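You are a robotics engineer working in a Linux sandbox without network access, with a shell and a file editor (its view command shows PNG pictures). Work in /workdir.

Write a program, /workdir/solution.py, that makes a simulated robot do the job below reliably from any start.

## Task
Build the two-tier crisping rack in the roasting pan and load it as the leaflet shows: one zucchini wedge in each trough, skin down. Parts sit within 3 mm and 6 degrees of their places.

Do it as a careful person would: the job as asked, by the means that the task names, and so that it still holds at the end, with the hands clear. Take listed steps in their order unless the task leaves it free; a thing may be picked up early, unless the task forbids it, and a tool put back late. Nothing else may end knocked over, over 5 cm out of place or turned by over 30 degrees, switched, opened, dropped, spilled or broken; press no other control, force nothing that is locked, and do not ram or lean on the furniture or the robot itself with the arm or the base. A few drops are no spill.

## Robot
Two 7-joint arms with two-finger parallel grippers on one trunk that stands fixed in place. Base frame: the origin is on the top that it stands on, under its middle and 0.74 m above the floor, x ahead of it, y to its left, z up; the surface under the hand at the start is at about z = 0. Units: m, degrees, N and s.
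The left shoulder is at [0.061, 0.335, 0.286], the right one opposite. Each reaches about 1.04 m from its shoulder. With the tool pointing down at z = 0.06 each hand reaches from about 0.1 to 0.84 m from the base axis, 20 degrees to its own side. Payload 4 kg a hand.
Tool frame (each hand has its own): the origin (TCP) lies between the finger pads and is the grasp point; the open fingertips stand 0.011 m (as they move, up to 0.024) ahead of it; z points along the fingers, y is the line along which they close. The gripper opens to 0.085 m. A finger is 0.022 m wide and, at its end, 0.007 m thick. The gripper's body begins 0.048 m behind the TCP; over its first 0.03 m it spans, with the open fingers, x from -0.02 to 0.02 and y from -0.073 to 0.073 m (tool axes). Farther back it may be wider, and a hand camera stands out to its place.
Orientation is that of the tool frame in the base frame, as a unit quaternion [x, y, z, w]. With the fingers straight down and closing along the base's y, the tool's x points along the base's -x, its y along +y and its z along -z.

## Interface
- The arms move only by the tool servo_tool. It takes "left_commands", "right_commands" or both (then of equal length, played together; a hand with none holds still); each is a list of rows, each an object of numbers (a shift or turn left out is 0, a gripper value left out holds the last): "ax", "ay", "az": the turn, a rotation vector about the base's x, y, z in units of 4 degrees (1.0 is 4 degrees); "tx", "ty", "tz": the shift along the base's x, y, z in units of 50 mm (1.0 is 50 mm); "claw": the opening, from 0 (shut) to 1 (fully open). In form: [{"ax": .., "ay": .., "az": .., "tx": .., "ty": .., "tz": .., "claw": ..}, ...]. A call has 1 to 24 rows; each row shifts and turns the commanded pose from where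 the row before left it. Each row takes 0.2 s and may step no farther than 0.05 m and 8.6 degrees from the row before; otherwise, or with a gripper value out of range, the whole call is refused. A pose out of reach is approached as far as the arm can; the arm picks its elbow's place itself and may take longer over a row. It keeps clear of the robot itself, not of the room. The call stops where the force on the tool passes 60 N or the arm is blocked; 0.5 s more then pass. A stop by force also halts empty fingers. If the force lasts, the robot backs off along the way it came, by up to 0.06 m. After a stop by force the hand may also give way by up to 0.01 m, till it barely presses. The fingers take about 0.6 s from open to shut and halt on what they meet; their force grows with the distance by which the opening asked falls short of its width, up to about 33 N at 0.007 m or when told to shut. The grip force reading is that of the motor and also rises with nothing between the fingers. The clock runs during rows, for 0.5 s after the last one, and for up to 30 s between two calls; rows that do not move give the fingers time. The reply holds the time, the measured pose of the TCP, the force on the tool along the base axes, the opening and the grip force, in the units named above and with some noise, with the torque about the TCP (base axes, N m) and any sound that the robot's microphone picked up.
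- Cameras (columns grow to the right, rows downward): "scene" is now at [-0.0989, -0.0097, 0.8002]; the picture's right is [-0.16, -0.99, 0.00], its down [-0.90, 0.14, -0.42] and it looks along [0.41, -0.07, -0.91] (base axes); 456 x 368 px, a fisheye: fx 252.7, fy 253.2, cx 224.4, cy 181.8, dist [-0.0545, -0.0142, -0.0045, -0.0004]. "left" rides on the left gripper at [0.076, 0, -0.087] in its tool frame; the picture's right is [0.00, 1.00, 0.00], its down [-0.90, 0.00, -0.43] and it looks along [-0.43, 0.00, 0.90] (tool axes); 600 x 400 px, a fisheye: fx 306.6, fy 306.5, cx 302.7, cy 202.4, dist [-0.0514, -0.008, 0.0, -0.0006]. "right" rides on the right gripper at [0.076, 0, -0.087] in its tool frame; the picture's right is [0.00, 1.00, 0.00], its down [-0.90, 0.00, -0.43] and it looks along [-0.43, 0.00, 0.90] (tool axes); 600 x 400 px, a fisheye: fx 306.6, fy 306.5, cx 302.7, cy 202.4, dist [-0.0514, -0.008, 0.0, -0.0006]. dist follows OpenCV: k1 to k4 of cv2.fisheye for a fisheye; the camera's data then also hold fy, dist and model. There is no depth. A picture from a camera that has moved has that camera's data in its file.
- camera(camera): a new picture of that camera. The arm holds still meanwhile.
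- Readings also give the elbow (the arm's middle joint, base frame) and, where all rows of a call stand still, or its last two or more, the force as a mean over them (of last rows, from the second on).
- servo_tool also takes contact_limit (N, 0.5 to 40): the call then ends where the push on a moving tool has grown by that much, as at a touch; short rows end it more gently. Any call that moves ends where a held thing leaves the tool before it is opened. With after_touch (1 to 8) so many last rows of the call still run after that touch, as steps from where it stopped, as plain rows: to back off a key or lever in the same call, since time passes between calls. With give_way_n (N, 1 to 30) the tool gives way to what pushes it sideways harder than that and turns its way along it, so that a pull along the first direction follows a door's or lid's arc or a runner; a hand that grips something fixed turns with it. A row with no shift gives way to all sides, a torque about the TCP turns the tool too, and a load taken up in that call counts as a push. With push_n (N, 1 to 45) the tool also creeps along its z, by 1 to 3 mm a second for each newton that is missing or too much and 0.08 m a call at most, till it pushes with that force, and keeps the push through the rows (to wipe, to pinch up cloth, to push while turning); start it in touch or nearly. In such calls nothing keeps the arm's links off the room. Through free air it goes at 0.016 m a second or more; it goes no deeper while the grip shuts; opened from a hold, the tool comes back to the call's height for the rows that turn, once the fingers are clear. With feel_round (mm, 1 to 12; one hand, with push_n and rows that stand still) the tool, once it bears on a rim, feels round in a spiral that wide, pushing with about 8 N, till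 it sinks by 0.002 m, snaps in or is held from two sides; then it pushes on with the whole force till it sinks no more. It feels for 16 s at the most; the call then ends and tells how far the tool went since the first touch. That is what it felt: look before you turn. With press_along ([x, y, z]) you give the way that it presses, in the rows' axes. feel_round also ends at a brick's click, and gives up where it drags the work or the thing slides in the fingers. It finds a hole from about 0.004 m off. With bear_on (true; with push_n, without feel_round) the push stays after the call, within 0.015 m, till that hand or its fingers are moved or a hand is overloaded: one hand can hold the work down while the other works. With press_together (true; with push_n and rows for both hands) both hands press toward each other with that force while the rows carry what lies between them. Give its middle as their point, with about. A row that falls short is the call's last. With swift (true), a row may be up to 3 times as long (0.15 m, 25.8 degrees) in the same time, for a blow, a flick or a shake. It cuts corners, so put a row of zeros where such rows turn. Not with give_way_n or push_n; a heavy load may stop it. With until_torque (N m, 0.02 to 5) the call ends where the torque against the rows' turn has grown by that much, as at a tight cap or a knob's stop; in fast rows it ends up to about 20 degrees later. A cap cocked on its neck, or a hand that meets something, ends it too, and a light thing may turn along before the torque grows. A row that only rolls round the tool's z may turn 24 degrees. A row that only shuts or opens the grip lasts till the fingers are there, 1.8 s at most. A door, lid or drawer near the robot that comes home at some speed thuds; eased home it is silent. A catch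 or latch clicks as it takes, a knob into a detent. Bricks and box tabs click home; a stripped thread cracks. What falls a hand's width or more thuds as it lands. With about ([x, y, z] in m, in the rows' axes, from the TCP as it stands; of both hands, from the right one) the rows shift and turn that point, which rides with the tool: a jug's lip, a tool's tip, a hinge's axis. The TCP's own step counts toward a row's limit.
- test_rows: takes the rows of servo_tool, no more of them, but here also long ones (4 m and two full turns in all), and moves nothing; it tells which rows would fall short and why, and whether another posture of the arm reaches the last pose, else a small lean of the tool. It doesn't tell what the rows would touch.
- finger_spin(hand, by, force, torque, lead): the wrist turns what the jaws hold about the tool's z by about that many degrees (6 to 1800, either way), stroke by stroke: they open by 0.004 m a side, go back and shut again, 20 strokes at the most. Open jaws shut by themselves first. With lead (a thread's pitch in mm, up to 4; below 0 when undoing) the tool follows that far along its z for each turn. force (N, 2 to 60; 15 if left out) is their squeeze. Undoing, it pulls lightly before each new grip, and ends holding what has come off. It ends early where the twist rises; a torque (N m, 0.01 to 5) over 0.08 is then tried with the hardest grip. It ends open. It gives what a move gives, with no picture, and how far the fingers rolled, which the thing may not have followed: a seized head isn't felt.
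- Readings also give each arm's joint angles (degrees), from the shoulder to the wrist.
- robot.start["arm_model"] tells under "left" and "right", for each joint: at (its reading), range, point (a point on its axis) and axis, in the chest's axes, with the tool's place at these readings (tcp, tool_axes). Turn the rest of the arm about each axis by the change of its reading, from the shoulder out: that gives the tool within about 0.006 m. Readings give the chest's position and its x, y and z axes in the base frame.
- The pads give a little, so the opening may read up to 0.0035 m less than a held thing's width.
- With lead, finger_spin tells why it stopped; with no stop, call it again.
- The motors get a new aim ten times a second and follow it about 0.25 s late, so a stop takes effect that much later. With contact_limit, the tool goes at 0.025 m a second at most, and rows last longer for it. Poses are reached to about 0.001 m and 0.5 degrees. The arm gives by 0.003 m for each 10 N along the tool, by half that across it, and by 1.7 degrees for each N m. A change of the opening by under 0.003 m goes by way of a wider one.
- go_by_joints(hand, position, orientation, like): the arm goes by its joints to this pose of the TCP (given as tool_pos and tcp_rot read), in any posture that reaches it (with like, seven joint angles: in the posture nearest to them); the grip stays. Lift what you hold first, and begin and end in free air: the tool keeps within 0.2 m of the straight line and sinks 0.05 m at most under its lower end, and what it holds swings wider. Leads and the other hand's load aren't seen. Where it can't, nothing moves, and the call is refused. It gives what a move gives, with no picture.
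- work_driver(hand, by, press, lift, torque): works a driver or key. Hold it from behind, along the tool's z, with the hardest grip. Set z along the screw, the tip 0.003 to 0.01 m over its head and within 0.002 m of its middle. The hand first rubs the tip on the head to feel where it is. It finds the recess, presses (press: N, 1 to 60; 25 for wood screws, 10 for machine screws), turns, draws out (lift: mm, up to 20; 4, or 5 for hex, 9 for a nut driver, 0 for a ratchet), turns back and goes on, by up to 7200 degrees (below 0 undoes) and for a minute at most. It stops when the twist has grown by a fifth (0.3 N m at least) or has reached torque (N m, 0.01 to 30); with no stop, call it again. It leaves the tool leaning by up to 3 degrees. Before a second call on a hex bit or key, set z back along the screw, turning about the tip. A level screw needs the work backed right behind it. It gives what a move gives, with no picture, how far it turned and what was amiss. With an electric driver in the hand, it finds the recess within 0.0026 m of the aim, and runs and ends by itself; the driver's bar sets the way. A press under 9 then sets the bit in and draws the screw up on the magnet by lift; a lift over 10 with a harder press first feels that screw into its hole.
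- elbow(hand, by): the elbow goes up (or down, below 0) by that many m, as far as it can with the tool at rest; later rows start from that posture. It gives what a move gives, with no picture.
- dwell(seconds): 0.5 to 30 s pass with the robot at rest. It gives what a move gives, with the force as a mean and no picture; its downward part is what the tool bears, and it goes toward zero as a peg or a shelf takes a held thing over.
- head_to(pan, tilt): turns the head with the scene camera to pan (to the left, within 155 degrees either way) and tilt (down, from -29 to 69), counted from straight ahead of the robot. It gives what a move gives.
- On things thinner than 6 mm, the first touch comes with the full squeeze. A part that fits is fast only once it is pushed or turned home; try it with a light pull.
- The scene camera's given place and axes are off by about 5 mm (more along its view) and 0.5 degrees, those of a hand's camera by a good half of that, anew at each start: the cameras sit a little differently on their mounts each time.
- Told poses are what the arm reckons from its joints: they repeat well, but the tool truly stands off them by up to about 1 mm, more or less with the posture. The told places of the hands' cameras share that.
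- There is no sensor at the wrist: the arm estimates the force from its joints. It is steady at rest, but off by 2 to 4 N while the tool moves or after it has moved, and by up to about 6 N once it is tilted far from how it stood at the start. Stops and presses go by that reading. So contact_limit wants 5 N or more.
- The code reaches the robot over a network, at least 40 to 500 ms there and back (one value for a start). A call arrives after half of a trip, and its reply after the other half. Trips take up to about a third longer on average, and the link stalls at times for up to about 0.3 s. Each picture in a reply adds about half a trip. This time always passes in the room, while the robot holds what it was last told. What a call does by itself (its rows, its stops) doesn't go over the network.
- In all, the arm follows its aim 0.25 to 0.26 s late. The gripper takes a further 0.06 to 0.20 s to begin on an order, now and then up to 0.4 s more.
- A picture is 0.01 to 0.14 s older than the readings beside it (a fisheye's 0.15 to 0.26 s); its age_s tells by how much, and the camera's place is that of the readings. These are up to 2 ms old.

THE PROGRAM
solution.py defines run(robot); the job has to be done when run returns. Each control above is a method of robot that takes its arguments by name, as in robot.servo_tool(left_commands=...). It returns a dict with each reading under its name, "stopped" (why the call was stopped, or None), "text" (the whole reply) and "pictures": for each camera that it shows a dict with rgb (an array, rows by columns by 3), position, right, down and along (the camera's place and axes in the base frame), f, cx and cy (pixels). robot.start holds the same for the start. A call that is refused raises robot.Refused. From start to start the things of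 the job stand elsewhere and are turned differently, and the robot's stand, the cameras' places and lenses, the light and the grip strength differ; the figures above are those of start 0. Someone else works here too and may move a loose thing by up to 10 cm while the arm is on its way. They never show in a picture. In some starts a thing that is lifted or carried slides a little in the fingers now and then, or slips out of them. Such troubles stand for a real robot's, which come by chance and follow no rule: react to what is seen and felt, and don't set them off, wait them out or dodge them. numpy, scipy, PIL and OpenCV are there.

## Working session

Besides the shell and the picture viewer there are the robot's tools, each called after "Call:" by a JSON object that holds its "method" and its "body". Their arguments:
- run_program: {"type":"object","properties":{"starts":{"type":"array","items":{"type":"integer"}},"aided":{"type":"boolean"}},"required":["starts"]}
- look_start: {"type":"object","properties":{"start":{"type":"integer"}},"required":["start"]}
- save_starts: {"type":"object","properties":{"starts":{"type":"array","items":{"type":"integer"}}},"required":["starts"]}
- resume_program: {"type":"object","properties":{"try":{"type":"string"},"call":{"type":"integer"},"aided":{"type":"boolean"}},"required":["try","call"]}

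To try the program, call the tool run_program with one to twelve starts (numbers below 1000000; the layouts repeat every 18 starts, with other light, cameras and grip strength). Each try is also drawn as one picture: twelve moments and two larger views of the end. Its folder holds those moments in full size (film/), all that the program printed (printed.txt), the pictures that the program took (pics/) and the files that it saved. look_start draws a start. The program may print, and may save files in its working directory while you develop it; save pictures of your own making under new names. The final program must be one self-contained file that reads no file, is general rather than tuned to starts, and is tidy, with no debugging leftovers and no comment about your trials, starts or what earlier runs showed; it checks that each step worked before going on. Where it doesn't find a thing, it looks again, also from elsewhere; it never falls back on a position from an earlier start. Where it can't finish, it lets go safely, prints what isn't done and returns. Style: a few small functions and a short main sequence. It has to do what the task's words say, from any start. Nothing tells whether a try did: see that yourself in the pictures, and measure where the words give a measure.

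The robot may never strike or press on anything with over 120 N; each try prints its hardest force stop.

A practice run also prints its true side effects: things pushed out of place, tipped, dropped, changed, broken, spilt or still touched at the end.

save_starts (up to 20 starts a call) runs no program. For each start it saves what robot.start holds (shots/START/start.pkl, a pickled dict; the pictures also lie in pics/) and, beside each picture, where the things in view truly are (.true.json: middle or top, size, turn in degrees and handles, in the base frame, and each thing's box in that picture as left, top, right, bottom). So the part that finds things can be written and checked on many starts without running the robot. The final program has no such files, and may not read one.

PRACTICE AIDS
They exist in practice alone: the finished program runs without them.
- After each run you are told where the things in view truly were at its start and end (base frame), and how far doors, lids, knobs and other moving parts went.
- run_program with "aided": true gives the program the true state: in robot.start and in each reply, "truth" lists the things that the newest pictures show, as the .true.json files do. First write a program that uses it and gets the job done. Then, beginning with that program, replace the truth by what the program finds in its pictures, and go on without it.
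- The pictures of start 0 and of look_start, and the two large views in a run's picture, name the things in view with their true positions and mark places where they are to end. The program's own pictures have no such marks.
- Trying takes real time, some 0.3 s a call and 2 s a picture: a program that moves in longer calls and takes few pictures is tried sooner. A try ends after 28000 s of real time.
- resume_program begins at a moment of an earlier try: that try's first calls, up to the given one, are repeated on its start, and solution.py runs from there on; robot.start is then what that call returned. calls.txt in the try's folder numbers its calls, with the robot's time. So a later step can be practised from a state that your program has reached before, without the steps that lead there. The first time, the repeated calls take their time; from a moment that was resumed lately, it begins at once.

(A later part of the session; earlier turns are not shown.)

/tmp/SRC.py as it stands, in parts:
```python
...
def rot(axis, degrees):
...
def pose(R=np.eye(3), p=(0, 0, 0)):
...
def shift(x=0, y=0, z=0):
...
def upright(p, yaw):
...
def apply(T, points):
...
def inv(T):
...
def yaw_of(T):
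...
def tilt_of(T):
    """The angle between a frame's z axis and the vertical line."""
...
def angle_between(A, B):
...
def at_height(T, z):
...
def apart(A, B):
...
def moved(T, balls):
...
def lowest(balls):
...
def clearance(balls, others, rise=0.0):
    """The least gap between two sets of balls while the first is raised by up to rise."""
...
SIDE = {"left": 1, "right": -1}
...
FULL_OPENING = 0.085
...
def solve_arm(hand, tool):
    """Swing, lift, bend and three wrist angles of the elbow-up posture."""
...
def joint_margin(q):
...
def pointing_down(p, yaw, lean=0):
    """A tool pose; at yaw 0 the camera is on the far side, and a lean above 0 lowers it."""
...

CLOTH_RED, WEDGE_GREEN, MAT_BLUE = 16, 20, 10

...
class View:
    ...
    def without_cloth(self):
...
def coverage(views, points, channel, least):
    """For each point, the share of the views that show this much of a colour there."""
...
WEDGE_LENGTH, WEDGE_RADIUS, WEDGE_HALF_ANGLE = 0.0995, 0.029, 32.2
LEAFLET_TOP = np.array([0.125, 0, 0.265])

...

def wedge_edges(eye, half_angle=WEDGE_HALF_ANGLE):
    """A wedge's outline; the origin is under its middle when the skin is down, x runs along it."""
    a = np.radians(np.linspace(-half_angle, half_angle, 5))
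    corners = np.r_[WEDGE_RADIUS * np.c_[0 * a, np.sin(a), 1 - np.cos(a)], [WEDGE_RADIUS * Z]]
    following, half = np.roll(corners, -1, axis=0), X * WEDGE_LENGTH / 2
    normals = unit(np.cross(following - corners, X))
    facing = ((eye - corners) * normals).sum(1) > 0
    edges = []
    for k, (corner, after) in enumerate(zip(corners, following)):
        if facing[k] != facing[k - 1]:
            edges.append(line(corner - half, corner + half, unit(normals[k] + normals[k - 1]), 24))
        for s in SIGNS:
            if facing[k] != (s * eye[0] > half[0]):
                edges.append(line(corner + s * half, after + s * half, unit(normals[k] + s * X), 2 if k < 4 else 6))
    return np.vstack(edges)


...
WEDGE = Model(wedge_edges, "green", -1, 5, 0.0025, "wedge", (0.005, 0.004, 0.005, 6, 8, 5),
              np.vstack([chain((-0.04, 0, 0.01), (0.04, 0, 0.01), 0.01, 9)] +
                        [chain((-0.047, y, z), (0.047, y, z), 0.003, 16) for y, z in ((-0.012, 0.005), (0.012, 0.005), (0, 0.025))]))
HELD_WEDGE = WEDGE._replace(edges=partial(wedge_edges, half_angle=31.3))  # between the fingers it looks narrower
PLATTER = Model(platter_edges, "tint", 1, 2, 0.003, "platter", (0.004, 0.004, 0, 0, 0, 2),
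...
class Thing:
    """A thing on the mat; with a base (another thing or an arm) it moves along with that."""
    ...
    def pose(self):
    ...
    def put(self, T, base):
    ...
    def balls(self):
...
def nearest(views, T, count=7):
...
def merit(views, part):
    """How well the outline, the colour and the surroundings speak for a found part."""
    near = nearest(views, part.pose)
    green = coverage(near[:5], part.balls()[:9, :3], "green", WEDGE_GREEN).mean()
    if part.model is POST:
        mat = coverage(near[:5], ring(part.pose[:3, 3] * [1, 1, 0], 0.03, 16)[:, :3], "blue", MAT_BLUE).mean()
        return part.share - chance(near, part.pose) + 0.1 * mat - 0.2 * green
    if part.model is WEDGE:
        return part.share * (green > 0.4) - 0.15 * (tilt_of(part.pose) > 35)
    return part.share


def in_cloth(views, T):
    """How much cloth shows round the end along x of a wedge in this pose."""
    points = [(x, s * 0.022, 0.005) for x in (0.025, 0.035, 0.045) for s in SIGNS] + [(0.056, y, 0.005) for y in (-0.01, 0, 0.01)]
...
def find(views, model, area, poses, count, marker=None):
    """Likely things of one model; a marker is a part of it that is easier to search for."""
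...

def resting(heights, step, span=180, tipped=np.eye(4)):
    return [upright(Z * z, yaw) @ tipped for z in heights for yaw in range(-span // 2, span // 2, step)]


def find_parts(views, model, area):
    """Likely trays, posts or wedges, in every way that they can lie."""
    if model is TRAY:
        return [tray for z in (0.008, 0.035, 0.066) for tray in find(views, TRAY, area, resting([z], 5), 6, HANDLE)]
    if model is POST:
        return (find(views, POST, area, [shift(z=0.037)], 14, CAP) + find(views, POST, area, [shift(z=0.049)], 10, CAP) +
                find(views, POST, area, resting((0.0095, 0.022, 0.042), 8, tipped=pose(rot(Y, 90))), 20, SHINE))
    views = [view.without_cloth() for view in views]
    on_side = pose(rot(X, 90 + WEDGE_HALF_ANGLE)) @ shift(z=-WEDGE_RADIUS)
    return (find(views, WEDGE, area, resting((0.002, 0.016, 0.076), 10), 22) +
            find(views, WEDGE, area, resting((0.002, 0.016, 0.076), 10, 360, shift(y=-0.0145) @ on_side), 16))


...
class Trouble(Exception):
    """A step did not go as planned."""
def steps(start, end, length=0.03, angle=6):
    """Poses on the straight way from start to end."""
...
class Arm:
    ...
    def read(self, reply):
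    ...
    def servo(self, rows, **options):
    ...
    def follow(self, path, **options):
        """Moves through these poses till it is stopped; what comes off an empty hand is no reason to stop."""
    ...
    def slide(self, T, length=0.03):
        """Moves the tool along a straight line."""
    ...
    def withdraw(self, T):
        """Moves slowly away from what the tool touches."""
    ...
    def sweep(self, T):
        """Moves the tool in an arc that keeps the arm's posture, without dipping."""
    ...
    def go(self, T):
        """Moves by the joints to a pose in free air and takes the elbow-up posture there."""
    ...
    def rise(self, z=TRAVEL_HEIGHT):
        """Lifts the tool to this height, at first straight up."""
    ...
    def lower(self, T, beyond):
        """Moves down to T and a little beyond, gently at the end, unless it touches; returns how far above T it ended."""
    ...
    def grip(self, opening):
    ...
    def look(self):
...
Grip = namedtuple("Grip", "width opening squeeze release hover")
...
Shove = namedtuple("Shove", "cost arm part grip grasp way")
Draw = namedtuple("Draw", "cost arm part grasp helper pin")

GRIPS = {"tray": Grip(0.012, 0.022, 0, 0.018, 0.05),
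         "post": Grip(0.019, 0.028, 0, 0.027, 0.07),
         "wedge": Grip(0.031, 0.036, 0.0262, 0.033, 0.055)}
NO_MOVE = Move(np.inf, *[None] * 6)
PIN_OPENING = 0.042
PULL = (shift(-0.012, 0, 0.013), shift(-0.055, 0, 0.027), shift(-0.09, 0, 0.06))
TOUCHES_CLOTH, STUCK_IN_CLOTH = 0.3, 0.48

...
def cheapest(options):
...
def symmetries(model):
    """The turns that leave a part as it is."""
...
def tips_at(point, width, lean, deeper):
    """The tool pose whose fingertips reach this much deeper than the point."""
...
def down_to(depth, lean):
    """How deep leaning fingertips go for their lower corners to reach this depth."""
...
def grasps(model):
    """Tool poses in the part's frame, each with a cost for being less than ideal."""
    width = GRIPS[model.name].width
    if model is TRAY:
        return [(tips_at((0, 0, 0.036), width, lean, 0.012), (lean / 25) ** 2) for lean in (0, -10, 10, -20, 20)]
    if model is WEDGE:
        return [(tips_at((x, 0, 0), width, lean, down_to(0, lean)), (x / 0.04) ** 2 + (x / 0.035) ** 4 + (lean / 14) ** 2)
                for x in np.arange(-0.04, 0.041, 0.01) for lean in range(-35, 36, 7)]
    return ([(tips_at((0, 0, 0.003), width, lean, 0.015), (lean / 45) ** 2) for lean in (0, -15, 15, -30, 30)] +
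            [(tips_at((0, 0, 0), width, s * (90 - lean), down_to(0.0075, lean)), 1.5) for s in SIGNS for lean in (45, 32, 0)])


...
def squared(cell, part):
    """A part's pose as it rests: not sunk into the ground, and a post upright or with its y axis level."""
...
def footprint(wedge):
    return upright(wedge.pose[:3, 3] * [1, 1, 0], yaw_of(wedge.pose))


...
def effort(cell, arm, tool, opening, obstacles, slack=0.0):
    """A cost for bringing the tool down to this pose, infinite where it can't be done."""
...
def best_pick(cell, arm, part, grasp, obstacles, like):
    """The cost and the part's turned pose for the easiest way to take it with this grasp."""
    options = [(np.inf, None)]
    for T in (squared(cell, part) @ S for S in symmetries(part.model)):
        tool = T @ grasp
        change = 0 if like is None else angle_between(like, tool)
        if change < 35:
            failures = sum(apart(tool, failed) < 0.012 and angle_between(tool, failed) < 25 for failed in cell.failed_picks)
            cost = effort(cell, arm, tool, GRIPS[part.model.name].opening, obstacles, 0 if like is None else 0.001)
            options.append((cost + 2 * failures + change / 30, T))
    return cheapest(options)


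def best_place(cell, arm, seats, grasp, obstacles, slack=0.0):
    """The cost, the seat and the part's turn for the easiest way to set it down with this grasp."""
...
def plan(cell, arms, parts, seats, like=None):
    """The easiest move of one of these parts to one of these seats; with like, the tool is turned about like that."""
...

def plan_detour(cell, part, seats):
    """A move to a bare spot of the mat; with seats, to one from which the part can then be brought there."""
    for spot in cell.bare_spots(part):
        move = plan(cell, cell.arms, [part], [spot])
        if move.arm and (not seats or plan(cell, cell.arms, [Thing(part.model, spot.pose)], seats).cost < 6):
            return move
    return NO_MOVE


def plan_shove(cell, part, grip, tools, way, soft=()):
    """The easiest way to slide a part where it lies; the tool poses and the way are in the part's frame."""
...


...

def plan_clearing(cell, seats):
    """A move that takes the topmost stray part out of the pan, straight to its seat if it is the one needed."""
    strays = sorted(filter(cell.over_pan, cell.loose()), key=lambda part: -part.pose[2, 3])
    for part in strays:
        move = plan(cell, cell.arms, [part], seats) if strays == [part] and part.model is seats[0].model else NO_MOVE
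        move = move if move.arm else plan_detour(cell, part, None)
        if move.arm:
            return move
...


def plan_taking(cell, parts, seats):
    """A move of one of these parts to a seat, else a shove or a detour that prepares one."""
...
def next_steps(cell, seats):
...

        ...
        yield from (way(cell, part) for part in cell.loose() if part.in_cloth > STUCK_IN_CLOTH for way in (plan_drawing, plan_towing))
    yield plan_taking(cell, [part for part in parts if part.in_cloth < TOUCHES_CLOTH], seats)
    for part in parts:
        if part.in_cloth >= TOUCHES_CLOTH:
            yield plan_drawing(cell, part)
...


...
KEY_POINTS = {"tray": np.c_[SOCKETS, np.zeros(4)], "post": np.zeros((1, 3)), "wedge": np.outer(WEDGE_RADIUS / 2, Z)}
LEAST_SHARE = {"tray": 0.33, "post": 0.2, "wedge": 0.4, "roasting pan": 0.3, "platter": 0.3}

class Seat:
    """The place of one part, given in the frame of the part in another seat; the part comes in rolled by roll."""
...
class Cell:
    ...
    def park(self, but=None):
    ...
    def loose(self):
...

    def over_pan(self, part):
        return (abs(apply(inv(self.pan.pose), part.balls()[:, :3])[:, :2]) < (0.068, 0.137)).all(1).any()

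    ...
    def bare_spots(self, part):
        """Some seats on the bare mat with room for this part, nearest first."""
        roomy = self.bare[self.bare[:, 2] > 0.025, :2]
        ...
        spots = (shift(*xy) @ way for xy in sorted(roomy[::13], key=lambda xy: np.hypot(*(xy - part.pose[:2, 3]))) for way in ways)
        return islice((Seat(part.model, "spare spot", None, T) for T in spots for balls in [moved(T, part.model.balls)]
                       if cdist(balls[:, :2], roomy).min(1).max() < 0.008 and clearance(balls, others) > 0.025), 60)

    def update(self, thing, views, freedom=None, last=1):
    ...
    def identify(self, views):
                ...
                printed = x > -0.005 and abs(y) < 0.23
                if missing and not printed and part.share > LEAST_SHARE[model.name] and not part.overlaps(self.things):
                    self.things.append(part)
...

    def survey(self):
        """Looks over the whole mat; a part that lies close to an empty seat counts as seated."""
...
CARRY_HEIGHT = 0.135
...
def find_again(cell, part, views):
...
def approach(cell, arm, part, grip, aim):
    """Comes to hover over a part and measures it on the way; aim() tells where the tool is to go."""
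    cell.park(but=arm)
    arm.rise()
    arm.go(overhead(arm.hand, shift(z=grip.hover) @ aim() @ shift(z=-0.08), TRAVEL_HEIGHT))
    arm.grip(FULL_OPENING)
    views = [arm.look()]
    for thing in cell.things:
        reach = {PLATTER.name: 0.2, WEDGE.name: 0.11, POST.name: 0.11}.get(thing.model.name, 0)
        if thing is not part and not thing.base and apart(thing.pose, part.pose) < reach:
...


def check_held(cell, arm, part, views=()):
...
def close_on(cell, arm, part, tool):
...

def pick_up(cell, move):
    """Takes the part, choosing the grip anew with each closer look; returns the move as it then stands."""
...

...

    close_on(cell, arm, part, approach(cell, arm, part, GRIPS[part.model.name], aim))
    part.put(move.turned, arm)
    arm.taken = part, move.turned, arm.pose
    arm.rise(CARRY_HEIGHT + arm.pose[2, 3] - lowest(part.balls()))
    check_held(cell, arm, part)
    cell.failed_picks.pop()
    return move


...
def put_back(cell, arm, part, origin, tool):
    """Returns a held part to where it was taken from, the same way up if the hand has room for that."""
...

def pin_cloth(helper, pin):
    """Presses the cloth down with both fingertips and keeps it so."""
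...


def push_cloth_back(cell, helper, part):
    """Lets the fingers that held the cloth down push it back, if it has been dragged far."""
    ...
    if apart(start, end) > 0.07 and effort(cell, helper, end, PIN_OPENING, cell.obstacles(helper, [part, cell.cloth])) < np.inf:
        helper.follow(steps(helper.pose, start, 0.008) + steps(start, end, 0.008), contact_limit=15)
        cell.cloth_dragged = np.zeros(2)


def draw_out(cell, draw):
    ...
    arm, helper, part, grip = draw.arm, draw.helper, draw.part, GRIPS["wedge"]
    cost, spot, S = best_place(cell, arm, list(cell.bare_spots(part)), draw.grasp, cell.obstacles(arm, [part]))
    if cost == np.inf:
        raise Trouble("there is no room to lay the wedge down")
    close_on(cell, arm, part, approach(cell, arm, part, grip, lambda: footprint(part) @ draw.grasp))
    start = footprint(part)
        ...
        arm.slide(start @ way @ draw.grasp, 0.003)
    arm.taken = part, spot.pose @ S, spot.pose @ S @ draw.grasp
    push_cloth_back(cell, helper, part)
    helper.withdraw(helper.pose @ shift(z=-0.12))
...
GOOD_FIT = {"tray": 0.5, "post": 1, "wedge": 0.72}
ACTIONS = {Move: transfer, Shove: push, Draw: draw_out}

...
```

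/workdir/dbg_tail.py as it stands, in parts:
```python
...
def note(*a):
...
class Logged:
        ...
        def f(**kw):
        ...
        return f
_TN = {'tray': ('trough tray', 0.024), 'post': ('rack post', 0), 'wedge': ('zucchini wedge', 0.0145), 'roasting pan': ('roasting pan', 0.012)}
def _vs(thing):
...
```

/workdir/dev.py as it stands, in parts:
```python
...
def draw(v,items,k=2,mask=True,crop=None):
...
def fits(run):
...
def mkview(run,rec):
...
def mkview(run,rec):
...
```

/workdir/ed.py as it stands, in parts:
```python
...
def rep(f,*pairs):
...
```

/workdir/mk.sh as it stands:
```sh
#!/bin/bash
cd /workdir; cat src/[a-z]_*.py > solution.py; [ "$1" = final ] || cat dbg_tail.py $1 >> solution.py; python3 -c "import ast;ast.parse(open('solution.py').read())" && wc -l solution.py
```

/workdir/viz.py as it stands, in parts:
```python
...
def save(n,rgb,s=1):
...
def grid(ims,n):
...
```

View /workdir/v/a.png

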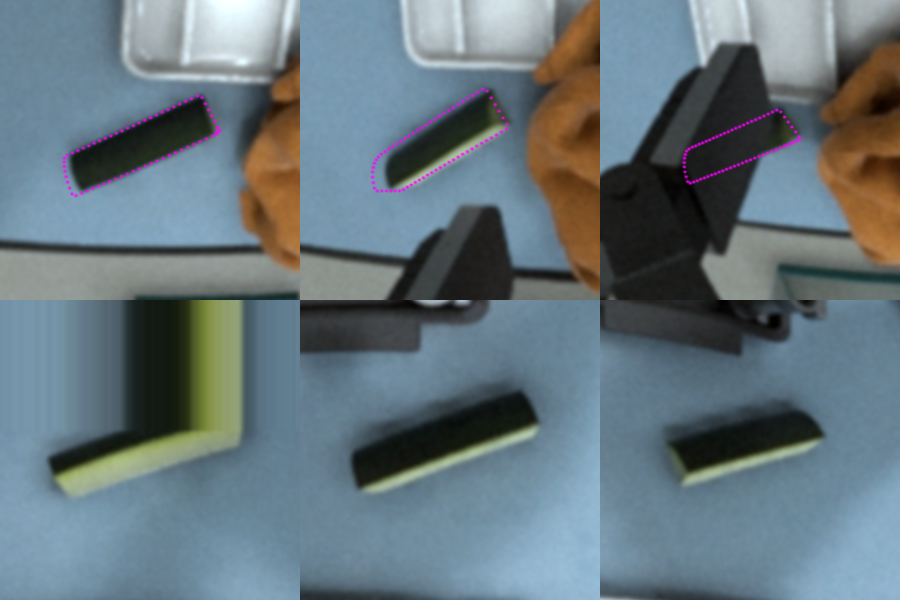

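```bash
cd /workdir && cp -r src src_v5 && cat ed.py && cat > e6.py <<'E'
from ed import *
rep('c','''def wedge_edges(eye, half_angle=WEDGE_HALF_ANGLE):
    """A wedge's outline; the origin is under its middle when the skin is down, x runs along it."""
''','''def wedge_edges(eye, half_angle=WEDGE_HALF_ANGLE, skin=False):
    """A wedge's outline and, with skin, that of its skin; the origin is in the middle of the skin, x runs along it."""
''','''        if facing[k] != facing[k - 1]:
''','''        if facing[k] != facing[k - 1] or (skin and facing[k] and k in (0, 4)):
''','''HELD_WEDGE = ''','''FALLEN = WEDGE._replace(edges=partial(wedge_edges, skin=True), channel="colour", sign=0, name="fallen wedge")
FALLEN_OUTLINE = WEDGE._replace(channel="blue", sign=1, contrast=1.5)
HELD_WEDGE = ''','''LEAFLET_TOP = ''','''ON_SIDE = shift(y=-WEDGE_RADIUS / 2) @ pose(rot(X, 90 + WEDGE_HALF_ANGLE)) @ shift(z=-WEDGE_RADIUS)  # the ridge points to -y
LEAFLET_TOP = ''')
E
python3 e6.py; cat > t81.py <<'E'
from dev import *
ims=[]
for n in (1128,1234,1314,1376):
  sv=[f for f in fits('041') if f['name']=='survey' and f['n']==n][0]
  V=[mkview('041',r) for r in sv['views']]; W=[v.without_cloth() for v in V]
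  area=[(0.03,sv['edges'][0]+0.02),(0.6,sv['edges'][1]-0.02)]
  t=time.time(); P=find(W,FALLEN,area,resting((0.002,0.016,0.076),10,360,ON_SIDE),24,FALLEN_OUTLINE); print(time.time()-t)
  for k,p in enumerate(P):
    c=apply(p.pose,Z*0.0145); d=min(np.linalg.norm(c-t) for t in ((0.435,0.877,0.008),(0.246,0.497,0.008)))
    if d<0.03 or p.share>0.45: print(k,'*' if d<0.03 else ' ',c.round(4),round(yaw_of(p.pose)),round(np.degrees(np.arccos(p.pose[2,2]))),'%.2f'%p.share)
  if n==1128:
   for c in ((0.435,0.877,0.008),(0.246,0.497,0.008)):
    near=[p for p in P if np.linalg.norm(apply(p.pose,Z*0.0145)-c)<0.03]
    for v in nearest(V,shift(*c),3): ims.append(draw(v,[(FALLEN,p.pose) for p in sorted(near,key=lambda p:-p.share)[:1]],k=2,mask=False,crop=(c,75)))
save('a',grid(ims,3))
E
python3 t81.py
```

```text
import sys
def rep(f,*pairs):
    p='/workdir/'+(f if '.' in f else [x for x in __import__('glob').glob('src/%s_*.py'%f)][0]); s=open(p).read()
    for a,b in zip(pairs[::2],pairs[1::2]):
        assert s.count(a)==1,(f,s.count(a),a[:70]); s=s.replace(a,b)
    open(p,'w').write(s)
def cut(f,start,end,new):
    "replace from start up to (not including) end; end None = to the file's end"
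    p='/workdir/'+(f if '.' in f else [x for x in __import__('glob').glob('src/%s_*.py'%f)][0]); s=open(p).read()
    assert s.count(start)==1,(f,s.count(start),start); i=s.index(start); j=len(s) if end is None else s.index(end,i+1)
    open(p,'w').write(s[:i]+new+s[j:])
1.924741268157959
0   [ 0.3356 -0.2665  0.0105] 12 125 0.62
1 * [0.2478 0.4971 0.007 ] -159 122 0.83
2 * [0.439  0.8775 0.0062] -151 123 0.87
3   [0.3021 0.1997 0.082 ] 179 116 0.78
4   [ 0.3028 -0.2709  0.0089] -169 109 0.71
5   [ 0.2665 -0.2805  0.0197] 5 123 0.84
6   [ 0.1859 -0.1243  0.0073] 90 120 0.46
7   [ 0.1871 -0.0641  0.0085] 88 120 0.46
9   [ 0.1885 -0.0049  0.0105] 90 118 0.47
12   [0.3055 0.3754 0.0836] 179 116 0.63
13   [ 0.4585 -0.2186  0.01  ] 0 102 0.60
14 * [0.443  0.8752 0.0053] 29 110 0.80
17   [0.2849 0.1965 0.0786] -2 119 0.64
23 * [0.2523 0.4848 0.0185] 22 112 0.46
2.0334486961364746
0   [ 0.334  -0.2664  0.0111] 14 124 0.62
1   [0.2998 0.1979 0.0828] 179 115 0.76
2 * [0.4388 0.8776 0.006 ] -151 123 0.90
3 * [0.2484 0.4936 0.0058] 21 113 0.64
4   [ 0.303  -0.2754  0.0094] 12 123 0.70
5   [ 0.2657 -0.2795  0.0214] 6 123 0.75
7   [0.3049 0.3733 0.088 ] 178 120 0.53
13 * [0.4425 0.8753 0.0048] 29 111 0.81
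14   [ 0.2314 -0.2992  0.0246] -75 127 0.45
16   [ 0.4582 -0.2186  0.011 ] 0 101 0.62
17   [0.2855 0.1946 0.0823] -1 119 0.64
1.985238790512085
0   [0.3007 0.1973 0.0841] 178 115 0.82
1   [ 0.3375 -0.2633  0.0181] 13 121 0.54
2 * [0.246  0.493  0.0041] 21 114 0.52
3 * [0.4385 0.8769 0.0064] -151 123 0.86
4   [ 0.3034 -0.2759  0.0083] 12 125 0.73
5   [ 0.2662 -0.2808  0.0183] 6 125 0.78
8   [0.3054 0.3734 0.0844] 178 116 0.72
12   [ 0.2321 -0.2988  0.0272] -76 130 0.46
13   [ 0.4589 -0.2188  0.0099] 1 101 0.53
14   [0.29   0.1944 0.082 ] -2 119 0.69
16 * [0.4435 0.8753 0.0051] 30 110 0.82
19   [ 0.1746 -0.1415 -0.0078] -90 133 0.52
22   [ 0.3582 -0.2653  0.0052] 9 123 0.63
1.8513824939727783
0 * [0.2473 0.4974 0.0067] -159 122 0.82
1   [ 0.3368 -0.2613  0.0126] -167 110 0.52
2   [0.302  0.1976 0.086 ] 177 120 0.69
3 * [0.439  0.8781 0.0059] -151 122 0.89
4   [ 0.2662 -0.2809  0.019 ] 5 122 0.85
5   [ 0.3023 -0.2709  0.009 ] -170 109 0.71
6   [ 0.1856 -0.1233  0.0066] 90 120 0.47
12   [ 0.4585 -0.2193  0.0092] 0 102 0.56
13 * [0.4436 0.8759 0.0053] 29 110 0.80
16   [0.2899 0.1971 0.0873] 178 121 0.58
20   [0.3055 0.374  0.0838] 178 115 0.62
23 * [0.2391 0.494  0.0069] -159 121 0.68
```

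```bash
cd /workdir && grep -n -i "ridge\|astride\|flank" src_v1/*.py src_v2/*.py src_v3/*.py | cut -c1-220; for f in x1 x2 x4 x5 x6 x7 x8 x9 x10 x11 xrel; do echo "== $f"; head -c 700 $f.py; echo; done | cut -c1-200 | head -120
```

```text
src_v1/g_plan.py:11:RIDGE_GRIP = Grip(0.014, 0.02, 0.014, 0.02, 0.055, 0, 0)
src_v1/g_plan.py:113:def ridge_grasps():
src_v1/g_plan.py:114:    """Tool poses that take a wedge's ridge between the fingertips, to slide it where it lies."""
src_v1/g_plan.py:121:    return min(((sum(effort(cell, arm, T @ grasp, RIDGE_GRIP, obstacles) for T in (squared(part), end)) / 4, arm, grasp)
src_v1/g_plan.py:122:                for arm in cell.arms for obstacles in [cell.obstacles(arm, [part])] for grasp in ridge_grasps()),
src_v1/i_job.py:106:    """Slides a wedge by its ridge; way is the shift and turn in its own frame."""
src_v1/i_job.py:108:    approach(cell, arm, part, lambda: squared(part) @ grasp, RIDGE_GRIP)
src_v1/i_job.py:111:    arm.grip(RIDGE_GRIP.squeeze)
src_v2/h_cell.py:17:        """The tool's pose for setting down a part held with this grasp; fingertips stay just above a trough's flanks."""
src_v2/i_job.py:128:    """Slides a part where it lies, by its handle, astride its ridge or from behind."""
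src_v3/g_plan.py:166:    """The easiest way for one hand to pull a stuck wedge out while the other, astride it, holds the cloth down."""
src_v3/h_cell.py:21:        """The tool's pose for setting down a part held with this grasp; fingertips stay just above a trough's flanks."""
src_v3/i_job.py:133:    """Slides a part where it lies, by its handle, astride its ridge or from behind."""
== x1
def run(robot):
    global _R
    _R = R = Logged(robot)
    arms = {h: Arm(R, h) for h in SIDE}
    a = arms['left']
    arms['right'].go(pointing_down((0.27, -0.55, 0.33), 0))
    def state(msg, near):
        R.camera(camera='left')
        t = min([t for t in R.truth if 'wedge' in t['name']], key=lambda t: np.linalg.norm(np.array(t['centre'][:2]) - near[:2]))
        print(msg, t['centre'], t['yaw'], t['tilt'], t['foot_top_z'], 'w %.4f' % a.opening, R.latest['left_grasp_force'] if 'left_grasp_force' in R.latest else '', a.stopped)
        return t
    p = np.array([0.446, -0.051, 0])
    a.go(pointing_down((0.44, -0.05, 0.2), -121))
    t = state('start', p)
    def frame(t): 
        ya
== x2
def run(robot):
    global _R
    _R = R = Logged(robot)
    arms = {h: Arm(R, h) for h in SIDE}
    a = arms['left']
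    arms['left'].go(pointing_down((0.27, 0.5, 0.33), 0))
    def force(a):
        R.dwell(seconds=0.5); a.read(R.latest); return R.latest[a.hand + '_contact_force'][2]
    for a, xy in ((arms['right'], (0.43, -0.2)), (arms['left'], (0.42, 0.02))):
      for w in (0.036, 0.012):
        a.rise(); a.go(pointing_down((*xy, 0.2), 90 * -SIDE[a.hand])); a.grip(w)
        a.slide(at_height(a.pose, 0.035)); f0 = force(a); out = []
        for k in range(9):
            a.slide(at_height(a.pose, fingertip(w) + 0.002 - 0.001 * k)); f = force(a)
            out.append('%.1f:%.1f' % ((a
== x4


def run(robot):
    global _R
    _R = robot = Logged(robot)
    arm = Arm(robot, 'left'); arm.gain = 1.0
    def truth(name): return [t for t in robot.latest['truth'] if t['name'] == name]
    def state(tag):
        if not truth('orange t-shirt'): arm.snap()
        s = (truth('orange t-shirt') + [dict(centre=c * 0, top_z=0)])[0]; w = min(truth('zucchini wedge'), key=lambda t: np.linalg.norm(arm.pose[:3, 3] - t['centre']))
        print(tag, 'shirt', ((np.array(s['centre']) - c) * 1000).round().astype(int).tolist(), 'top', s['top_z'], 'wedge', w['centre'], w['tilt'], arm.opening, arm.stopped and arm.stopped[:40])
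    arm.go(pointing_down((0.35, 0.45, 0.33), 90)); arm.snap()
    if not tr
== x5


def run(robot):
    global _R
    _R = robot = Logged(robot)
    class S: start = {**robot.start, 'pictures': {'left': dict(right=X, down=Y, along=Z, position=X)}}
    arm = Arm(S, 'left'); arm.robot = robot; arm.gain = 1.0; arm.check_at = lambda *a: None
    robot.head_to(pan=62, tilt=50)
    ims = []; c = []
    def state(tag):
        p, _, _ = arm.snap(); t1 = robot.latest['truth']
        sc = robot.camera(camera='scene'); tr = t1 + sc['truth']
        s = [t for t in tr if 'shirt' in t['name']]; w = min([t for t in tr if 'wedge' in t['name']], key=lambda t: np.linalg.norm(arm.pose[:3, 3] - t['centre']))
        if s and not c: c.append(np.array(s[0]['centre']))
        print(tag, s a
== x6

def run(robot):
    global _R
    _R = robot = Logged(robot)
    arm = Arm(robot, 'left'); arm.gain = 1.0
    rt = Arm(robot, 'right'); rt.gain = 1.0
    arm.check_at = rt.check_at = lambda *a: None
    def truth(name): return [t for t in robot.latest['truth'] if t['name'] == name]
    arm.go(pointing_down((0.35, 0.45, 0.33), 90)); arm.snap()
    if not truth('orange t-shirt'): arm.go(pointing_down((0.35, 0.75, 0.33), 90)); arm.snap()
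    c = np.array(truth('orange t-shirt')[0]['centre'])
    arm.go(pointing_down((0.35, c[1] - 0.1, 0.25), 90)); arm.snap()
    w = min(truth('zucchini wedge'), key=lambda t: np.linalg.norm(c - t['centre']))
    a = rot(Z, w['yaw'] + 90) @ X
    a *= np.sign(a 
== x7

def run(robot):
    global _R
    _R = robot = Logged(robot)
    class S: start = {**robot.start, 'pictures': {h: dict(right=X, down=Y, along=Z, position=X) for h in SIDE}}
    arm, rt = Arm(S, 'left'), Arm(S, 'right')
    for k in (arm, rt): k.robot = robot; k.gain = 1.0; k.check_at = lambda *a: None
    ims = []
    def state(tag):
        p, _, _ = rt.snap(); tr = robot.latest['truth']; r = robot.dwell(seconds=0.5); arm.read(r)
        s = [t for t in tr if 'shirt' in t['name']]; w = min([t for t in tr if 'wedge' in t['name']], key=lambda t: np.linalg.norm(rt.pose[:3, 3] - t['centre']))
        print(tag, s and s[0]['centre'], 'wedge', w['centre'], w['tilt'], rt.opening, 'L', arm.pose[:3
== x8

def run(robot):
    global _R
    _R = robot = Logged(robot)
    arm = Arm(robot, 'left'); arm.gain = 1.0
    arm.check_at = lambda *a: None
    def truth(name): return [t for t in robot.latest['truth'] if t['name'] == name]
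    arm.go(pointing_down((0.35, 0.45, 0.33), 90)); arm.snap()
    if not truth('orange t-shirt'): arm.go(pointing_down((0.35, 0.75, 0.33), 90)); arm.snap()
    c = np.array(truth('orange t-shirt')[0]['centre'])
    arm.go(pointing_down((0.35, c[1] - 0.15, 0.2), 90)); arm.snap()
    w = min(truth('zucchini wedge'), key=lambda t: np.linalg.norm(c - t['centre']))
    a = rot(Z, w['yaw'] + 90) @ X
    a *= np.sign(a @ (np.array(w['centre']) - c))
    yaw = np.degrees(np.arc
== x9

def run(robot):
    global _R
    _R = robot = Logged(robot)
    arm = Arm(robot, 'left'); arm.gain = 1.0
    arm.check_at = lambda *a: None
    def truth(name): return [t for t in robot.latest['truth'] if t['name'] == name]
    arm.go(pointing_down((0.35, 0.45, 0.33), 90)); arm.snap()
    if not truth('orange t-shirt'): arm.go(pointing_down((0.35, 0.75, 0.33), 90)); arm.snap()
    c = np.array(truth('orange t-shirt')[0]['centre'])
    arm.go(pointing_down((0.35, c[1] - 0.15, 0.2), 90)); arm.snap()
```

```bash
cd /workdir && cat > e7.py <<'E'
from ed import *
rep('e','''    if part.model is WEDGE:
        return part.share * (green > 0.4) - 0.15 * (tilt_of(part.pose) > 35)
''','''    if part.model is WEDGE:
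        return part.share * (green > 0.4) - 0.15 * (tilt_of(part.pose) > 35)
    if part.model is FALLEN:
        flesh, skin = (apply(part.pose, np.linspace((-0.04, 0.008, z), (0.04, 0.008, z), 9)) for z in (0.0165, 0.001))
        shows = max(coverage([view], flesh, "green", WEDGE_GREEN).mean() for view in near) > 0.8
        return part.share * (shows and coverage(near, skin, "grey", SKIN_GREY).mean() < 0.3) - 0.1
''','''    on_side = pose(rot(X, 90 + WEDGE_HALF_ANGLE)) @ shift(z=-WEDGE_RADIUS)
    return (find(views, WEDGE, area, resting((0.002, 0.016, 0.076), 10), 22) +
            find(views, WEDGE, area, resting((0.002, 0.016, 0.076), 10, 360, shift(y=-0.0145) @ on_side), 16))
''','''    fallen = [resting((0.002, 0.016, 0.076), 10, tipped=upright(0 * Z, yaw) @ ON_SIDE) for yaw in (0, 180)]
    return sum((find(views, FALLEN, area, poses, 20, FALLEN_OUTLINE) for poses in fallen),
               find(views, WEDGE, area, resting((0.002, 0.016, 0.076), 10), 26))
''','def resting(heights, step, span=180, tipped=np.eye(4)):','def resting(heights, step, span=180, tipped=np.eye(4)):')
rep('b','CLOTH_RED, WEDGE_GREEN, MAT_BLUE = 16, 20, 10','CLOTH_RED, WEDGE_GREEN, MAT_BLUE, SKIN_GREY = 16, 20, 10, 60')
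rep('h','"wedge": 0.4, ','"wedge": 0.4, "fallen wedge": 0.4, ',
'part.share > LEAST_SHARE[model.name] and not part.overlaps','part.share > LEAST_SHARE[model.name] and not part.overlaps',
'''        """Some seats on the bare mat with room for this part, nearest first."""''','''        """Seats on the bare mat with room for this part, nearest first."""''',
'''        return islice((Seat(part.model, "spare spot", None, T) for T in spots for balls in [moved(T, part.model.balls)]
                       if cdist(balls[:, :2], roomy).min(1).max() < 0.008 and clearance(balls, others) > 0.025), 60)
''','''        return (Seat(part.model, "spare spot", None, T) for T in spots for balls in [moved(T, part.model.balls)]
                if cdist(balls[:, :2], roomy).min(1).max() < 0.008 and clearance(balls, others) > 0.025)
''')
rep('g','''Draw = namedtuple("Draw", "cost arm part grasp helper pin")
''','''Draw = namedtuple("Draw", "cost arm part grasp helper pin")
Handover = namedtuple("Handover", "cost arm part grasp helper shown taken")
''','''         "wedge": Grip(0.031, 0.036, 0.0262, 0.033, 0.055)}
''','''         "wedge": Grip(0.031, 0.036, 0.0262, 0.033, 0.055),
         "fallen wedge": Grip(0.025, 0.036, 0.0205, 0.036, 0.055)}
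''','''PIN_OPENING = 0.042
''','''PIN_OPENING = 0.042
HANDOVER = np.array([0.38, 0, 0.27])
''','''    if model is WEDGE:
        return [(tips_at((x, 0, 0)''','''    if model is FALLEN:
        return [(inv(ON_SIDE) @ pose(rot(X, -15), (x, 0.002, 0.006)) @ S @ tips_at(0 * Z, width, lean, down_to(0, lean)),
                 (x / 0.03) ** 2 + (lean / 12) ** 2)
                for x in (-0.028, -0.014, 0.014, 0.028) for S in symmetries(model) for lean in range(-24, 25, 12)]
    if model is WEDGE:
        return [(tips_at((x, 0, 0)''','''    for spot in cell.bare_spots(part):
        move = plan(cell, cell.arms, [part], [spot])''','''    for spot in islice(cell.bare_spots(part), 60):
        move = plan(cell, cell.arms, [part], [spot])''',
'''def plan_shove(''','''def spare_place(cell, arm, part, grasp):
    """A pose on the bare mat in which this arm can lay a wedge down and in which it is easy to take again."""
    obstacles = {other: cell.obstacles(other, [part]) for other in cell.arms}
    plain, _ = min(grasps(WEDGE), key=lambda option: option[1])
    options = ((cost + min(best_place(cell, other, [spot], plain, obstacles[other])[0] for other in cell.arms), spot.pose @ S)
               for spot in cell.bare_spots(part) for cost, _, S in [best_place(cell, arm, [spot], grasp, obstacles[arm])]
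               if cost < np.inf)
    cost, place = cheapest([(np.inf, None), *islice(options, 30)])
    if cost == np.inf:
        raise Trouble("there is no room to lay the wedge down")
    return place


def plan_shove(''','''def plan_clearing(''','''def plan_righting(cell, part):
    """The easiest way for one hand to lift a fallen wedge and hold it out, ridge first, to the other."""
    options = [NO_MOVE]
    for arm, helper in permutations(cell.arms):
        facing, obstacles = upright(0 * Z, 90 - 90 * SIDE[arm.hand]), cell.obstacles(arm, [part])
        shown = shift(*HANDOVER) @ facing @ pose(rot(X, 69))
        for grasp, penalty in grasps(FALLEN):
            tool = squared(cell, part) @ grasp
            if joint_margin(solve_arm(arm.hand, shown @ grasp)) > 5:
                cost = penalty + effort(cell, arm, tool, GRIPS[FALLEN.name].opening, obstacles) + 2 * cell.failures(tool)
                taken = shift(-0.015 * np.sign(apply(grasp, 0.023 * Z)[0])) @ facing @ tips_at(0 * Z, 0.031, 0, 0.001)
                options.append(Handover(cost, arm, part, grasp, helper, shown, taken))
    return cheapest(options)


def plan_clearing(''','''            failures = sum(apart(tool, failed) < 0.012 and angle_between(tool, failed) < 25 for failed in cell.failed_picks)
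''','','cost + 2 * failures + change / 30','cost + 2 * cell.failures(tool) + change / 30',
'''    for part in strays:
        move = plan(''','''    for part in strays:
        if part.model is FALLEN:
            return plan_righting(cell, part)
        move = plan(''','''    yield plan_taking(cell, [part for part in parts if part.in_cloth < TOUCHES_CLOTH], seats)
''','''    yield plan_taking(cell, [part for part in parts if part.in_cloth < TOUCHES_CLOTH], seats)
    yield from (plan_righting(cell, part) for part in cell.loose() if part.model is FALLEN and model is WEDGE)
''')
rep('h','''    def over_pan(self''','''    def failures(self, tool):
        return sum(apart(tool, failed) < 0.012 and angle_between(tool, failed) < 25 for failed in self.failed_picks)

    def over_pan(self''')
rep('i','''    part.put(move.turned, arm)
    arm.taken = part, move.turned, arm.pose
    arm.rise(CARRY_HEIGHT + arm.pose[2, 3] - lowest(part.balls()))
    check_held(cell, arm, part)
    cell.failed_picks.pop()
    return move
''','''    lift(cell, arm, part, move.turned)
    return move
''','''def pick_up(cell, move):''','''def lift(cell, arm, part, origin):
    part.put(origin, arm)
    arm.taken = part, origin, arm.pose
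    arm.rise(CARRY_HEIGHT + arm.pose[2, 3] - lowest(part.balls()))
    check_held(cell, arm, part)
    cell.failed_picks.pop()


def pick_up(cell, move):''',
'''    cost, spot, S = best_place(cell, arm, list(cell.bare_spots(part)), draw.grasp, cell.obstacles(arm, [part]))
    if cost == np.inf:
        raise Trouble("there is no room to lay the wedge down")
''','''    place = spare_place(cell, arm, part, draw.grasp)
''','''    arm.taken = part, spot.pose @ S, spot.pose @ S @ draw.grasp
''','''    arm.taken = part, place, place @ draw.grasp
''','''    cell.park(but=arm)
    check_held(cell, arm, part)
    put_back(cell, arm, *arm.taken)
    arm.grip(grip.opening)
    part.put(spot.pose @ S, None)
    arm.taken, part.in_cloth = None, 0.0
''','''    lay_down(cell, arm)


def hand_over(cell, handover):
    """Turns a fallen wedge skin down by passing it from hand to hand, and lays it on a bare spot."""
    arm, helper, part, taken = handover.arm, handover.helper, handover.part, handover.taken
    tool = approach(cell, arm, part, GRIPS[FALLEN.name], lambda: squared(cell, part) @ handover.grasp)
    close_on(cell, arm, part, tool)
    lift(cell, arm, part, squared(cell, part))
    arm.rise(HANDOVER[2])
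    arm.sweep(handover.shown @ handover.grasp)
    helper.grip(FULL_OPENING)
    helper.go(part.pose @ taken @ shift(z=-0.12))
    wedge, views = Thing(WEDGE, part.pose), []
    place = spare_place(cell, helper, wedge, taken)
    for gap in (0.09, 0.055):
        helper.slide(wedge.pose @ taken @ shift(z=-gap))
        views.append(helper.look())
        find_again(cell, wedge, [view for view in views], covered=False)
    helper.grip(PIN_OPENING)
    helper.slide(wedge.pose @ taken, 0.005)
    helper.grip(GRIPS["wedge"].squeeze)
    check_held(cell, helper, wedge)
    arm.grip(PIN_OPENING)
    part.model = WEDGE
    part.put(helper.pose @ inv(taken), helper)
    arm.taken, helper.taken = None, (part, place, place @ taken)
    arm.withdraw(arm.pose @ shift(z=-0.1))
    lay_down(cell, helper)
'''.replace("[view for view in views], covered=False","views").replace('''    wedge, views = Thing(WEDGE, part.pose), []
    place = spare_place(cell, helper, wedge, taken)
''','''    part.model, views = WEDGE, []
    place = spare_place(cell, helper, part, taken)
''').replace('wedge.pose','part.pose').replace('cell, wedge,','cell, part,').replace('helper, wedge)','helper, part)').replace('''    part.model = WEDGE
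''',''),
'''def pin_cloth(''','''def lay_down(cell, arm):
    """Lays the wedge that an arm has freed on its spare place."""
    part, place, _ = arm.taken
    cell.park(but=arm)
    check_held(cell, arm, part)
    put_back(cell, arm, *arm.taken)
    arm.grip(GRIPS["wedge"].opening)
    part.put(place, None)
    arm.taken, part.in_cloth = None, 0.0


def pin_cloth(''','''        helper.follow(steps(helper.pose, start, 0.008) + steps(start, end, 0.008), contact_limit=15)
''','''        helper.withdraw(start)
        helper.follow(steps(helper.pose, start, 0.008) + steps(start, end, 0.008), contact_limit=15)
''','Draw: draw_out}','Draw: draw_out, Handover: hand_over}')
E
python3 e7.py; cat > t82.py <<'E'
from dev import *
for run in ['041','039_start16','039_start15','039_start7','039_start9','030_start12','013_start2']:
 for sv in [f for f in fits(run) if f['name']=='survey'][-2:]:
  V=[mkview(run,r) for r in sv['views']]
  area=[(0.03,sv['edges'][0]+0.02),(0.6,sv['edges'][1]-0.02)]
  t=time.time(); P=find_parts(V,WEDGE,area)
  out=[]
  for p in P:
    if p.model is FALLEN and p.share>0.5:
        near=nearest(V,p.pose); flesh, skin = (apply(p.pose, np.linspace((-0.04, 0.008, z), (0.04, 0.008, z), 9)) for z in (0.0165, 0.001))
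        a=max(coverage([v],flesh,'green',20).mean() for v in near); b=coverage(near,skin,'grey',60).mean()
        if a>0.5 and b<0.6: out.append('%s y%d %.2f f%.2f s%.2f'%(apply(p.pose,Z*0.0145).round(3),yaw_of(p.pose),p.share,a,b))
  print(run,sv['n'],'%.1f'%(time.time()-t),*out,sep='\n    ')
E
python3 t82.py
```

```text
041
    1314
    4.5
    [0.247 0.497 0.006] y-158 0.77 f1.00 s0.00
    [0.438 0.877 0.006] y-150 0.86 f1.00 s0.00
    [0.438 0.877 0.006] y-150 0.86 f1.00 s0.00
041
    1376
    4.0
    [0.247 0.497 0.007] y-158 0.82 f1.00 s0.00
    [0.439 0.878 0.006] y-150 0.89 f1.00 s0.00
    [0.439 0.878 0.006] y-150 0.89 f1.00 s0.00
039_start16
    54
    4.3
039_start15
    60
    4.4
039_start15
    1082
    4.4
039_start7
    1153
    4.7
039_start7
    1272
    4.8
039_start9
    54
    4.2
030_start12
    60
    4.4
030_start12
    547
    4.6
013_start2
    981
    4.9
013_start2
    1081
    4.4
```

```bash
cd /workdir && cat > x14.py <<'E'

def run(robot):
    global _R
    _R = Logged(robot); cell = Cell(_R); left, arm = cell.arms
    def w(tag='', near=(0.16, -0.0), h='right'):
        _R.dwell(seconds=1.0); _R.camera(camera=h); o = _R.dwell(seconds=0.5); ts = [t for t in _R.truth if 'wedge' in t['name']]
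        t = min(ts, key=lambda t: np.hypot(*(np.array(t['centre'][:2]) - near)))
        print(tag, t['centre'], t['yaw'], t['tilt'], 'open %.4f' % o[h + '_grip_width'], o[h + '_grasp_force'], o[h + '_contact_force'], o[h + '_tool_pos']); return np.array(t['centre']), t['yaw'], t['tilt']
    def tips(p, yaw, opening, roll=0): return upright(p, yaw) @ pose(rot(X, roll)) @ tips_at((0, 0, 0), opening, 0, 0)
    def to(T, z=0.1):
        arm.rise(z); arm.slide(at_height(T, z))
    cell.park(but=arm)
    arm.go(pointing_down((0.12, 0.062, 0.2), 89)); c, yaw, _ = w('start', (0.114, 0.062))
    arm.grip(0.030); T = tips((*c[:2], 0.009), 89, 0.025); to(T); arm.lower(T, 0); w('astride')
    for sq in (0.0235, 0.0215):
        arm.grip(sq); w('gripped %.4f' % sq)
        arm.slide(shift(y=-0.01) @ arm.pose, 0.002); w('slid -10')
        arm.slide(shift(y=0.003) @ arm.pose, 0.002); w('slid +3')
    arm.slide(shift(z=0.008) @ arm.pose, 0.002); w('lifted'); arm.slide(shift(z=-0.008) @ arm.pose, 0.002)
    arm.grip(0.036); arm.rise(0.1)
    for k in range(4):
        c, yaw, tilt = w('now')
        if tilt > 60: break
        yaw = (yaw + 90 - 60 + 90) % 180 - 90 + 60
        T = tips(c * [1, 1, 0], yaw, 0.031); arm.grip(0.036); to(T); arm.lower(T, 0); arm.grip(0.0262); arm.rise(0.14)
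        arm.sweep(tips((0.16, 0, 0.12), 60, 0.031)); arm.sweep(tips((0.16, 0, 0.10), 60, 0.031, 45)); arm.slide(tips((0.16, 0, 0.09 - 0.005 * k), 60, 0.031, 80 + 3 * k))
        arm.servo([{'claw': 1.0}, {}]); arm.slide(arm.pose @ shift(z=-0.03)); arm.slide(shift(z=0.05) @ arm.pose); arm.sweep(tips((0.13, 0, 0.15), 60, 0.031))
    else: return
    cell.survey()
    part, = [p for p in cell.loose() if p.model is FALLEN]
    step = plan_righting(cell, part); print(step.cost, step.arm.hand, _R._n)
    try: hand_over(cell, step)
    except Trouble as t: print(t)
    step.helper.rise(); w('end', part.pose[:2, 3], step.helper.hand); print(part.pose[:3, 3])
E
sed -i "s/'wedge': ('zucchini wedge', 0.0145),/'wedge': ('zucchini wedge', 0.0145), 'fallen wedge': ('zucchini wedge', 0.0145),/" dbg_tail.py
cat >> dbg_tail.py <<'E'
def _hand(cell, d, _f=hand_over):
    note('HANDOVER', d.arm.hand, 'cost %.1f' % d.cost, d.part.pose[:3, 3].round(3).tolist(), 'yaw %.0f' % yaw_of(d.part.pose)); return _f(cell, d)
ACTIONS[Handover] = _hand
E
./mk.sh x14.py
```

```text
1814 solution.py
```

Call:
{"method": "run_program", "body": {"starts": [9], "aided": true}}

```text
start 9: the program ran to its end; ended at 217 s after 118 calls; force stops 0; side effects: none; picture: runs/045_start9/film.png
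truly, at the start (base frame, m): roasting pan middle [0.336, -0.032, 0.012], turned -87.0 degrees; trough tray middle [0.28, -0.35, 0.036], turned -90.0 degrees; zucchini wedge middle [0.259, 0.32, 0.028], turned -131.0 degrees; zucchini wedge middle [0.143, 0.238, 0.015], turned 169.0 degrees; zucchini wedge middle [0.318, 0.199, 0.028], turned 43.0 degrees; zucchini wedge middle [0.114, 0.062, 0.015], turned -1.0 degrees; trough tray middle [0.418, -0.35, 0.036], turned -90.0 degrees; zucchini wedge middle [0.269, 0.436, 0.017], turned 17.0 degrees; zucchini wedge middle [0.492, 0.318, 0.022], turned -67.0 degrees; zucchini wedge middle [0.472, 0.208, 0.015], turned 6.0 degrees; zucchini wedge middle [0.408, 0.432, 0.015], turned -134.0 degrees; rack post middle [0.485, -0.133, 0.037], turned -10.0 degrees; rack post middle [0.477, -0.171, 0.037], turned 9.0 degrees; rack post middle [0.141, -0.185, 0.037], turned 64.0 degrees; rack post middle [0.208, -0.17, 0.037], turned 151.0 degrees; leaflet middle [0.613, -0.018, 0.133], turned -91.0 degrees
truly, at the end (base frame, m): roasting pan middle [0.362, -0.039, 0.012], turned -82.0 degrees; trough tray middle [0.28, -0.35, 0.036], turned -90.0 degrees; zucchini wedge middle [0.259, 0.32, 0.028], turned -131.0 degrees; zucchini wedge middle [0.143, 0.238, 0.015], turned 169.0 degrees; zucchini wedge middle [0.318, 0.199, 0.028], turned 43.0 degrees; zucchini wedge middle [0.113, -0.076, 0.015], turned -29.0 degrees; trough tray middle [0.418, -0.35, 0.036], turned -90.0 degrees; zucchini wedge middle [0.269, 0.436, 0.017], turned 17.0 degrees; zucchini wedge middle [0.492, 0.318, 0.022], turned -67.0 degrees; zucchini wedge middle [0.472, 0.208, 0.015], turned 6.0 degrees; zucchini wedge middle [0.408, 0.432,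 0.015], turned -134.0 degrees; rack post middle [0.485, -0.132, 0.013], turned -53.0 degrees; rack post middle [0.486, -0.194, 0.01], turned 45.0 degrees; rack post middle [0.141, -0.185, 0.037], turned 64.0 degrees; rack post middle [0.208, -0.17, 0.037], turned 151.0 degrees; carrier cover middle [0.375, 0.83, 0.053], turned -90.0 degrees
start [0.114, 0.062, 0.015] -1.0 0 open 0.0852 0.0 [-1.0, -1.6, 2.6] [0.1201, 0.062, 0.2004]
astride [0.114, 0.062, 0.015] -1.0 0 open 0.0296 0.0 [0.7, -0.7, 0.8] [0.1145, 0.0627, 0.0343]
gripped 0.0235 [0.114, 0.062, 0.015] -1.0 0 open 0.0236 0.1 [0.0, -0.1, 0.9] [0.1135, 0.0622, 0.0337]
slid -10 [0.114, 0.062, 0.015] -1.0 0 open 0.0236 0.1 [-0.3, -1.1, 1.0] [0.1134, 0.0527, 0.033]
slid +3 [0.114, 0.062, 0.015] -1.0 0 open 0.0236 0.1 [-0.7, -1.0, 1.0] [0.1136, 0.0552, 0.0335]
gripped 0.0215 [0.113, 0.062, 0.015] -1.0 0 open 0.0224 2.7 [-0.7, -1.1, 1.8] [0.1136, 0.0552, 0.0336]
slid -10 [0.113, 0.053, 0.015] -1.0 0 open 0.0216 0.8 [-1.2, 0.2, 3.1] [0.1136, 0.0453, 0.034]
slid +3 [0.113, 0.055, 0.015] -1.0 0 open 0.0216 0.9 [-1.5, -1.8, 3.9] [0.1136, 0.0483, 0.0338]
lifted [0.113, 0.055, 0.015] -1.0 0 open 0.0212 0.0 [-1.3, -1.9, 1.9] [0.1136, 0.0485, 0.0417]
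now [0.113, 0.055, 0.015] -1.0 0 open 0.0364 0.1 [-1.6, -0.8, 1.1] [0.1139, 0.0489, 0.0996]
now [0.108, -0.053, 0.015] -27.0 0 open 0.0852 0.0 [-1.1, -1.9, 1.3] [0.1297, -0.0004, 0.1732]
now [0.126, -0.073, 0.015] -19.0 0 open 0.0852 0.0 [0.2, 0.3, 1.8] [0.1301, -0.0007, 0.1732]
now [0.116, -0.079, 0.015] -20.0 0 open 0.0848 0.1 [-0.4, -0.3, 2.2] [0.1306, -0.0005, 0.1737]
```

```bash
cd /workdir && python3 - <<'E'
s=open('x14.py').read()
a=s.index("    arm.grip(0.030); T"); b=s.index("    cell.survey()")
s=s[:a]+'''    arm.grip(0.030); T = tips((*c[:2], 0.009), 89, 0.025); to(T); arm.lower(T, 0)
    arm.grip(0.019); w('gripped')
    for d in (-0.005, 0.002, 0.003):
        arm.slide(shift(y=d) @ arm.pose, 0.002); w('slid %s' % d)
    arm.grip(0.036); arm.rise(0.1); c, yaw, tilt = w('now')
    taken = shift(-0.015) @ tips_at(0 * Z, 0.031, 0, 0)
    T = upright(c * [1, 1, 0], yaw + 90) @ taken; to(T); arm.lower(T, 0); arm.grip(0.0262); arm.rise(0.27)
    shown = shift(*HANDOVER) @ pose(rot(X, 69))
    arm.sweep(shown @ taken)
    grasp = inv(ON_SIDE) @ pose(rot(X, -15), (0.014, 0.002, 0.006)) @ tips_at(0 * Z, 0.025, 0, 0)
    left.grip(0.042); left.go(shown @ grasp @ shift(z=-0.1)); w('shown', HANDOVER[:2], 'left'); left.slide(shown @ grasp, 0.008); left.grip(0.0205); w('both', HANDOVER[:2], 'left')
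    arm.grip(0.045); arm.withdraw(arm.pose @ shift(z=-0.1)); w('side grip', HANDOVER[:2], 'left'); cell.park(but=left)
    T = upright((0.15, -0.03, 0), -60) @ ON_SIDE @ grasp
    left.sweep(at_height(T, 0.2)); w('carried', T[:2, 3], 'left'); left.slide(shift(z=0.04) @ T); left.lower(T, 0); left.grip(0.04); left.rise(0.1); c, yaw, tilt = w('laid', T[:2, 3], 'left')
    if tilt < 60: return
'''+s[b:]
open('x14.py','w').write(s)
E
./mk.sh x14.py
```

```text
1814 solution.py
```

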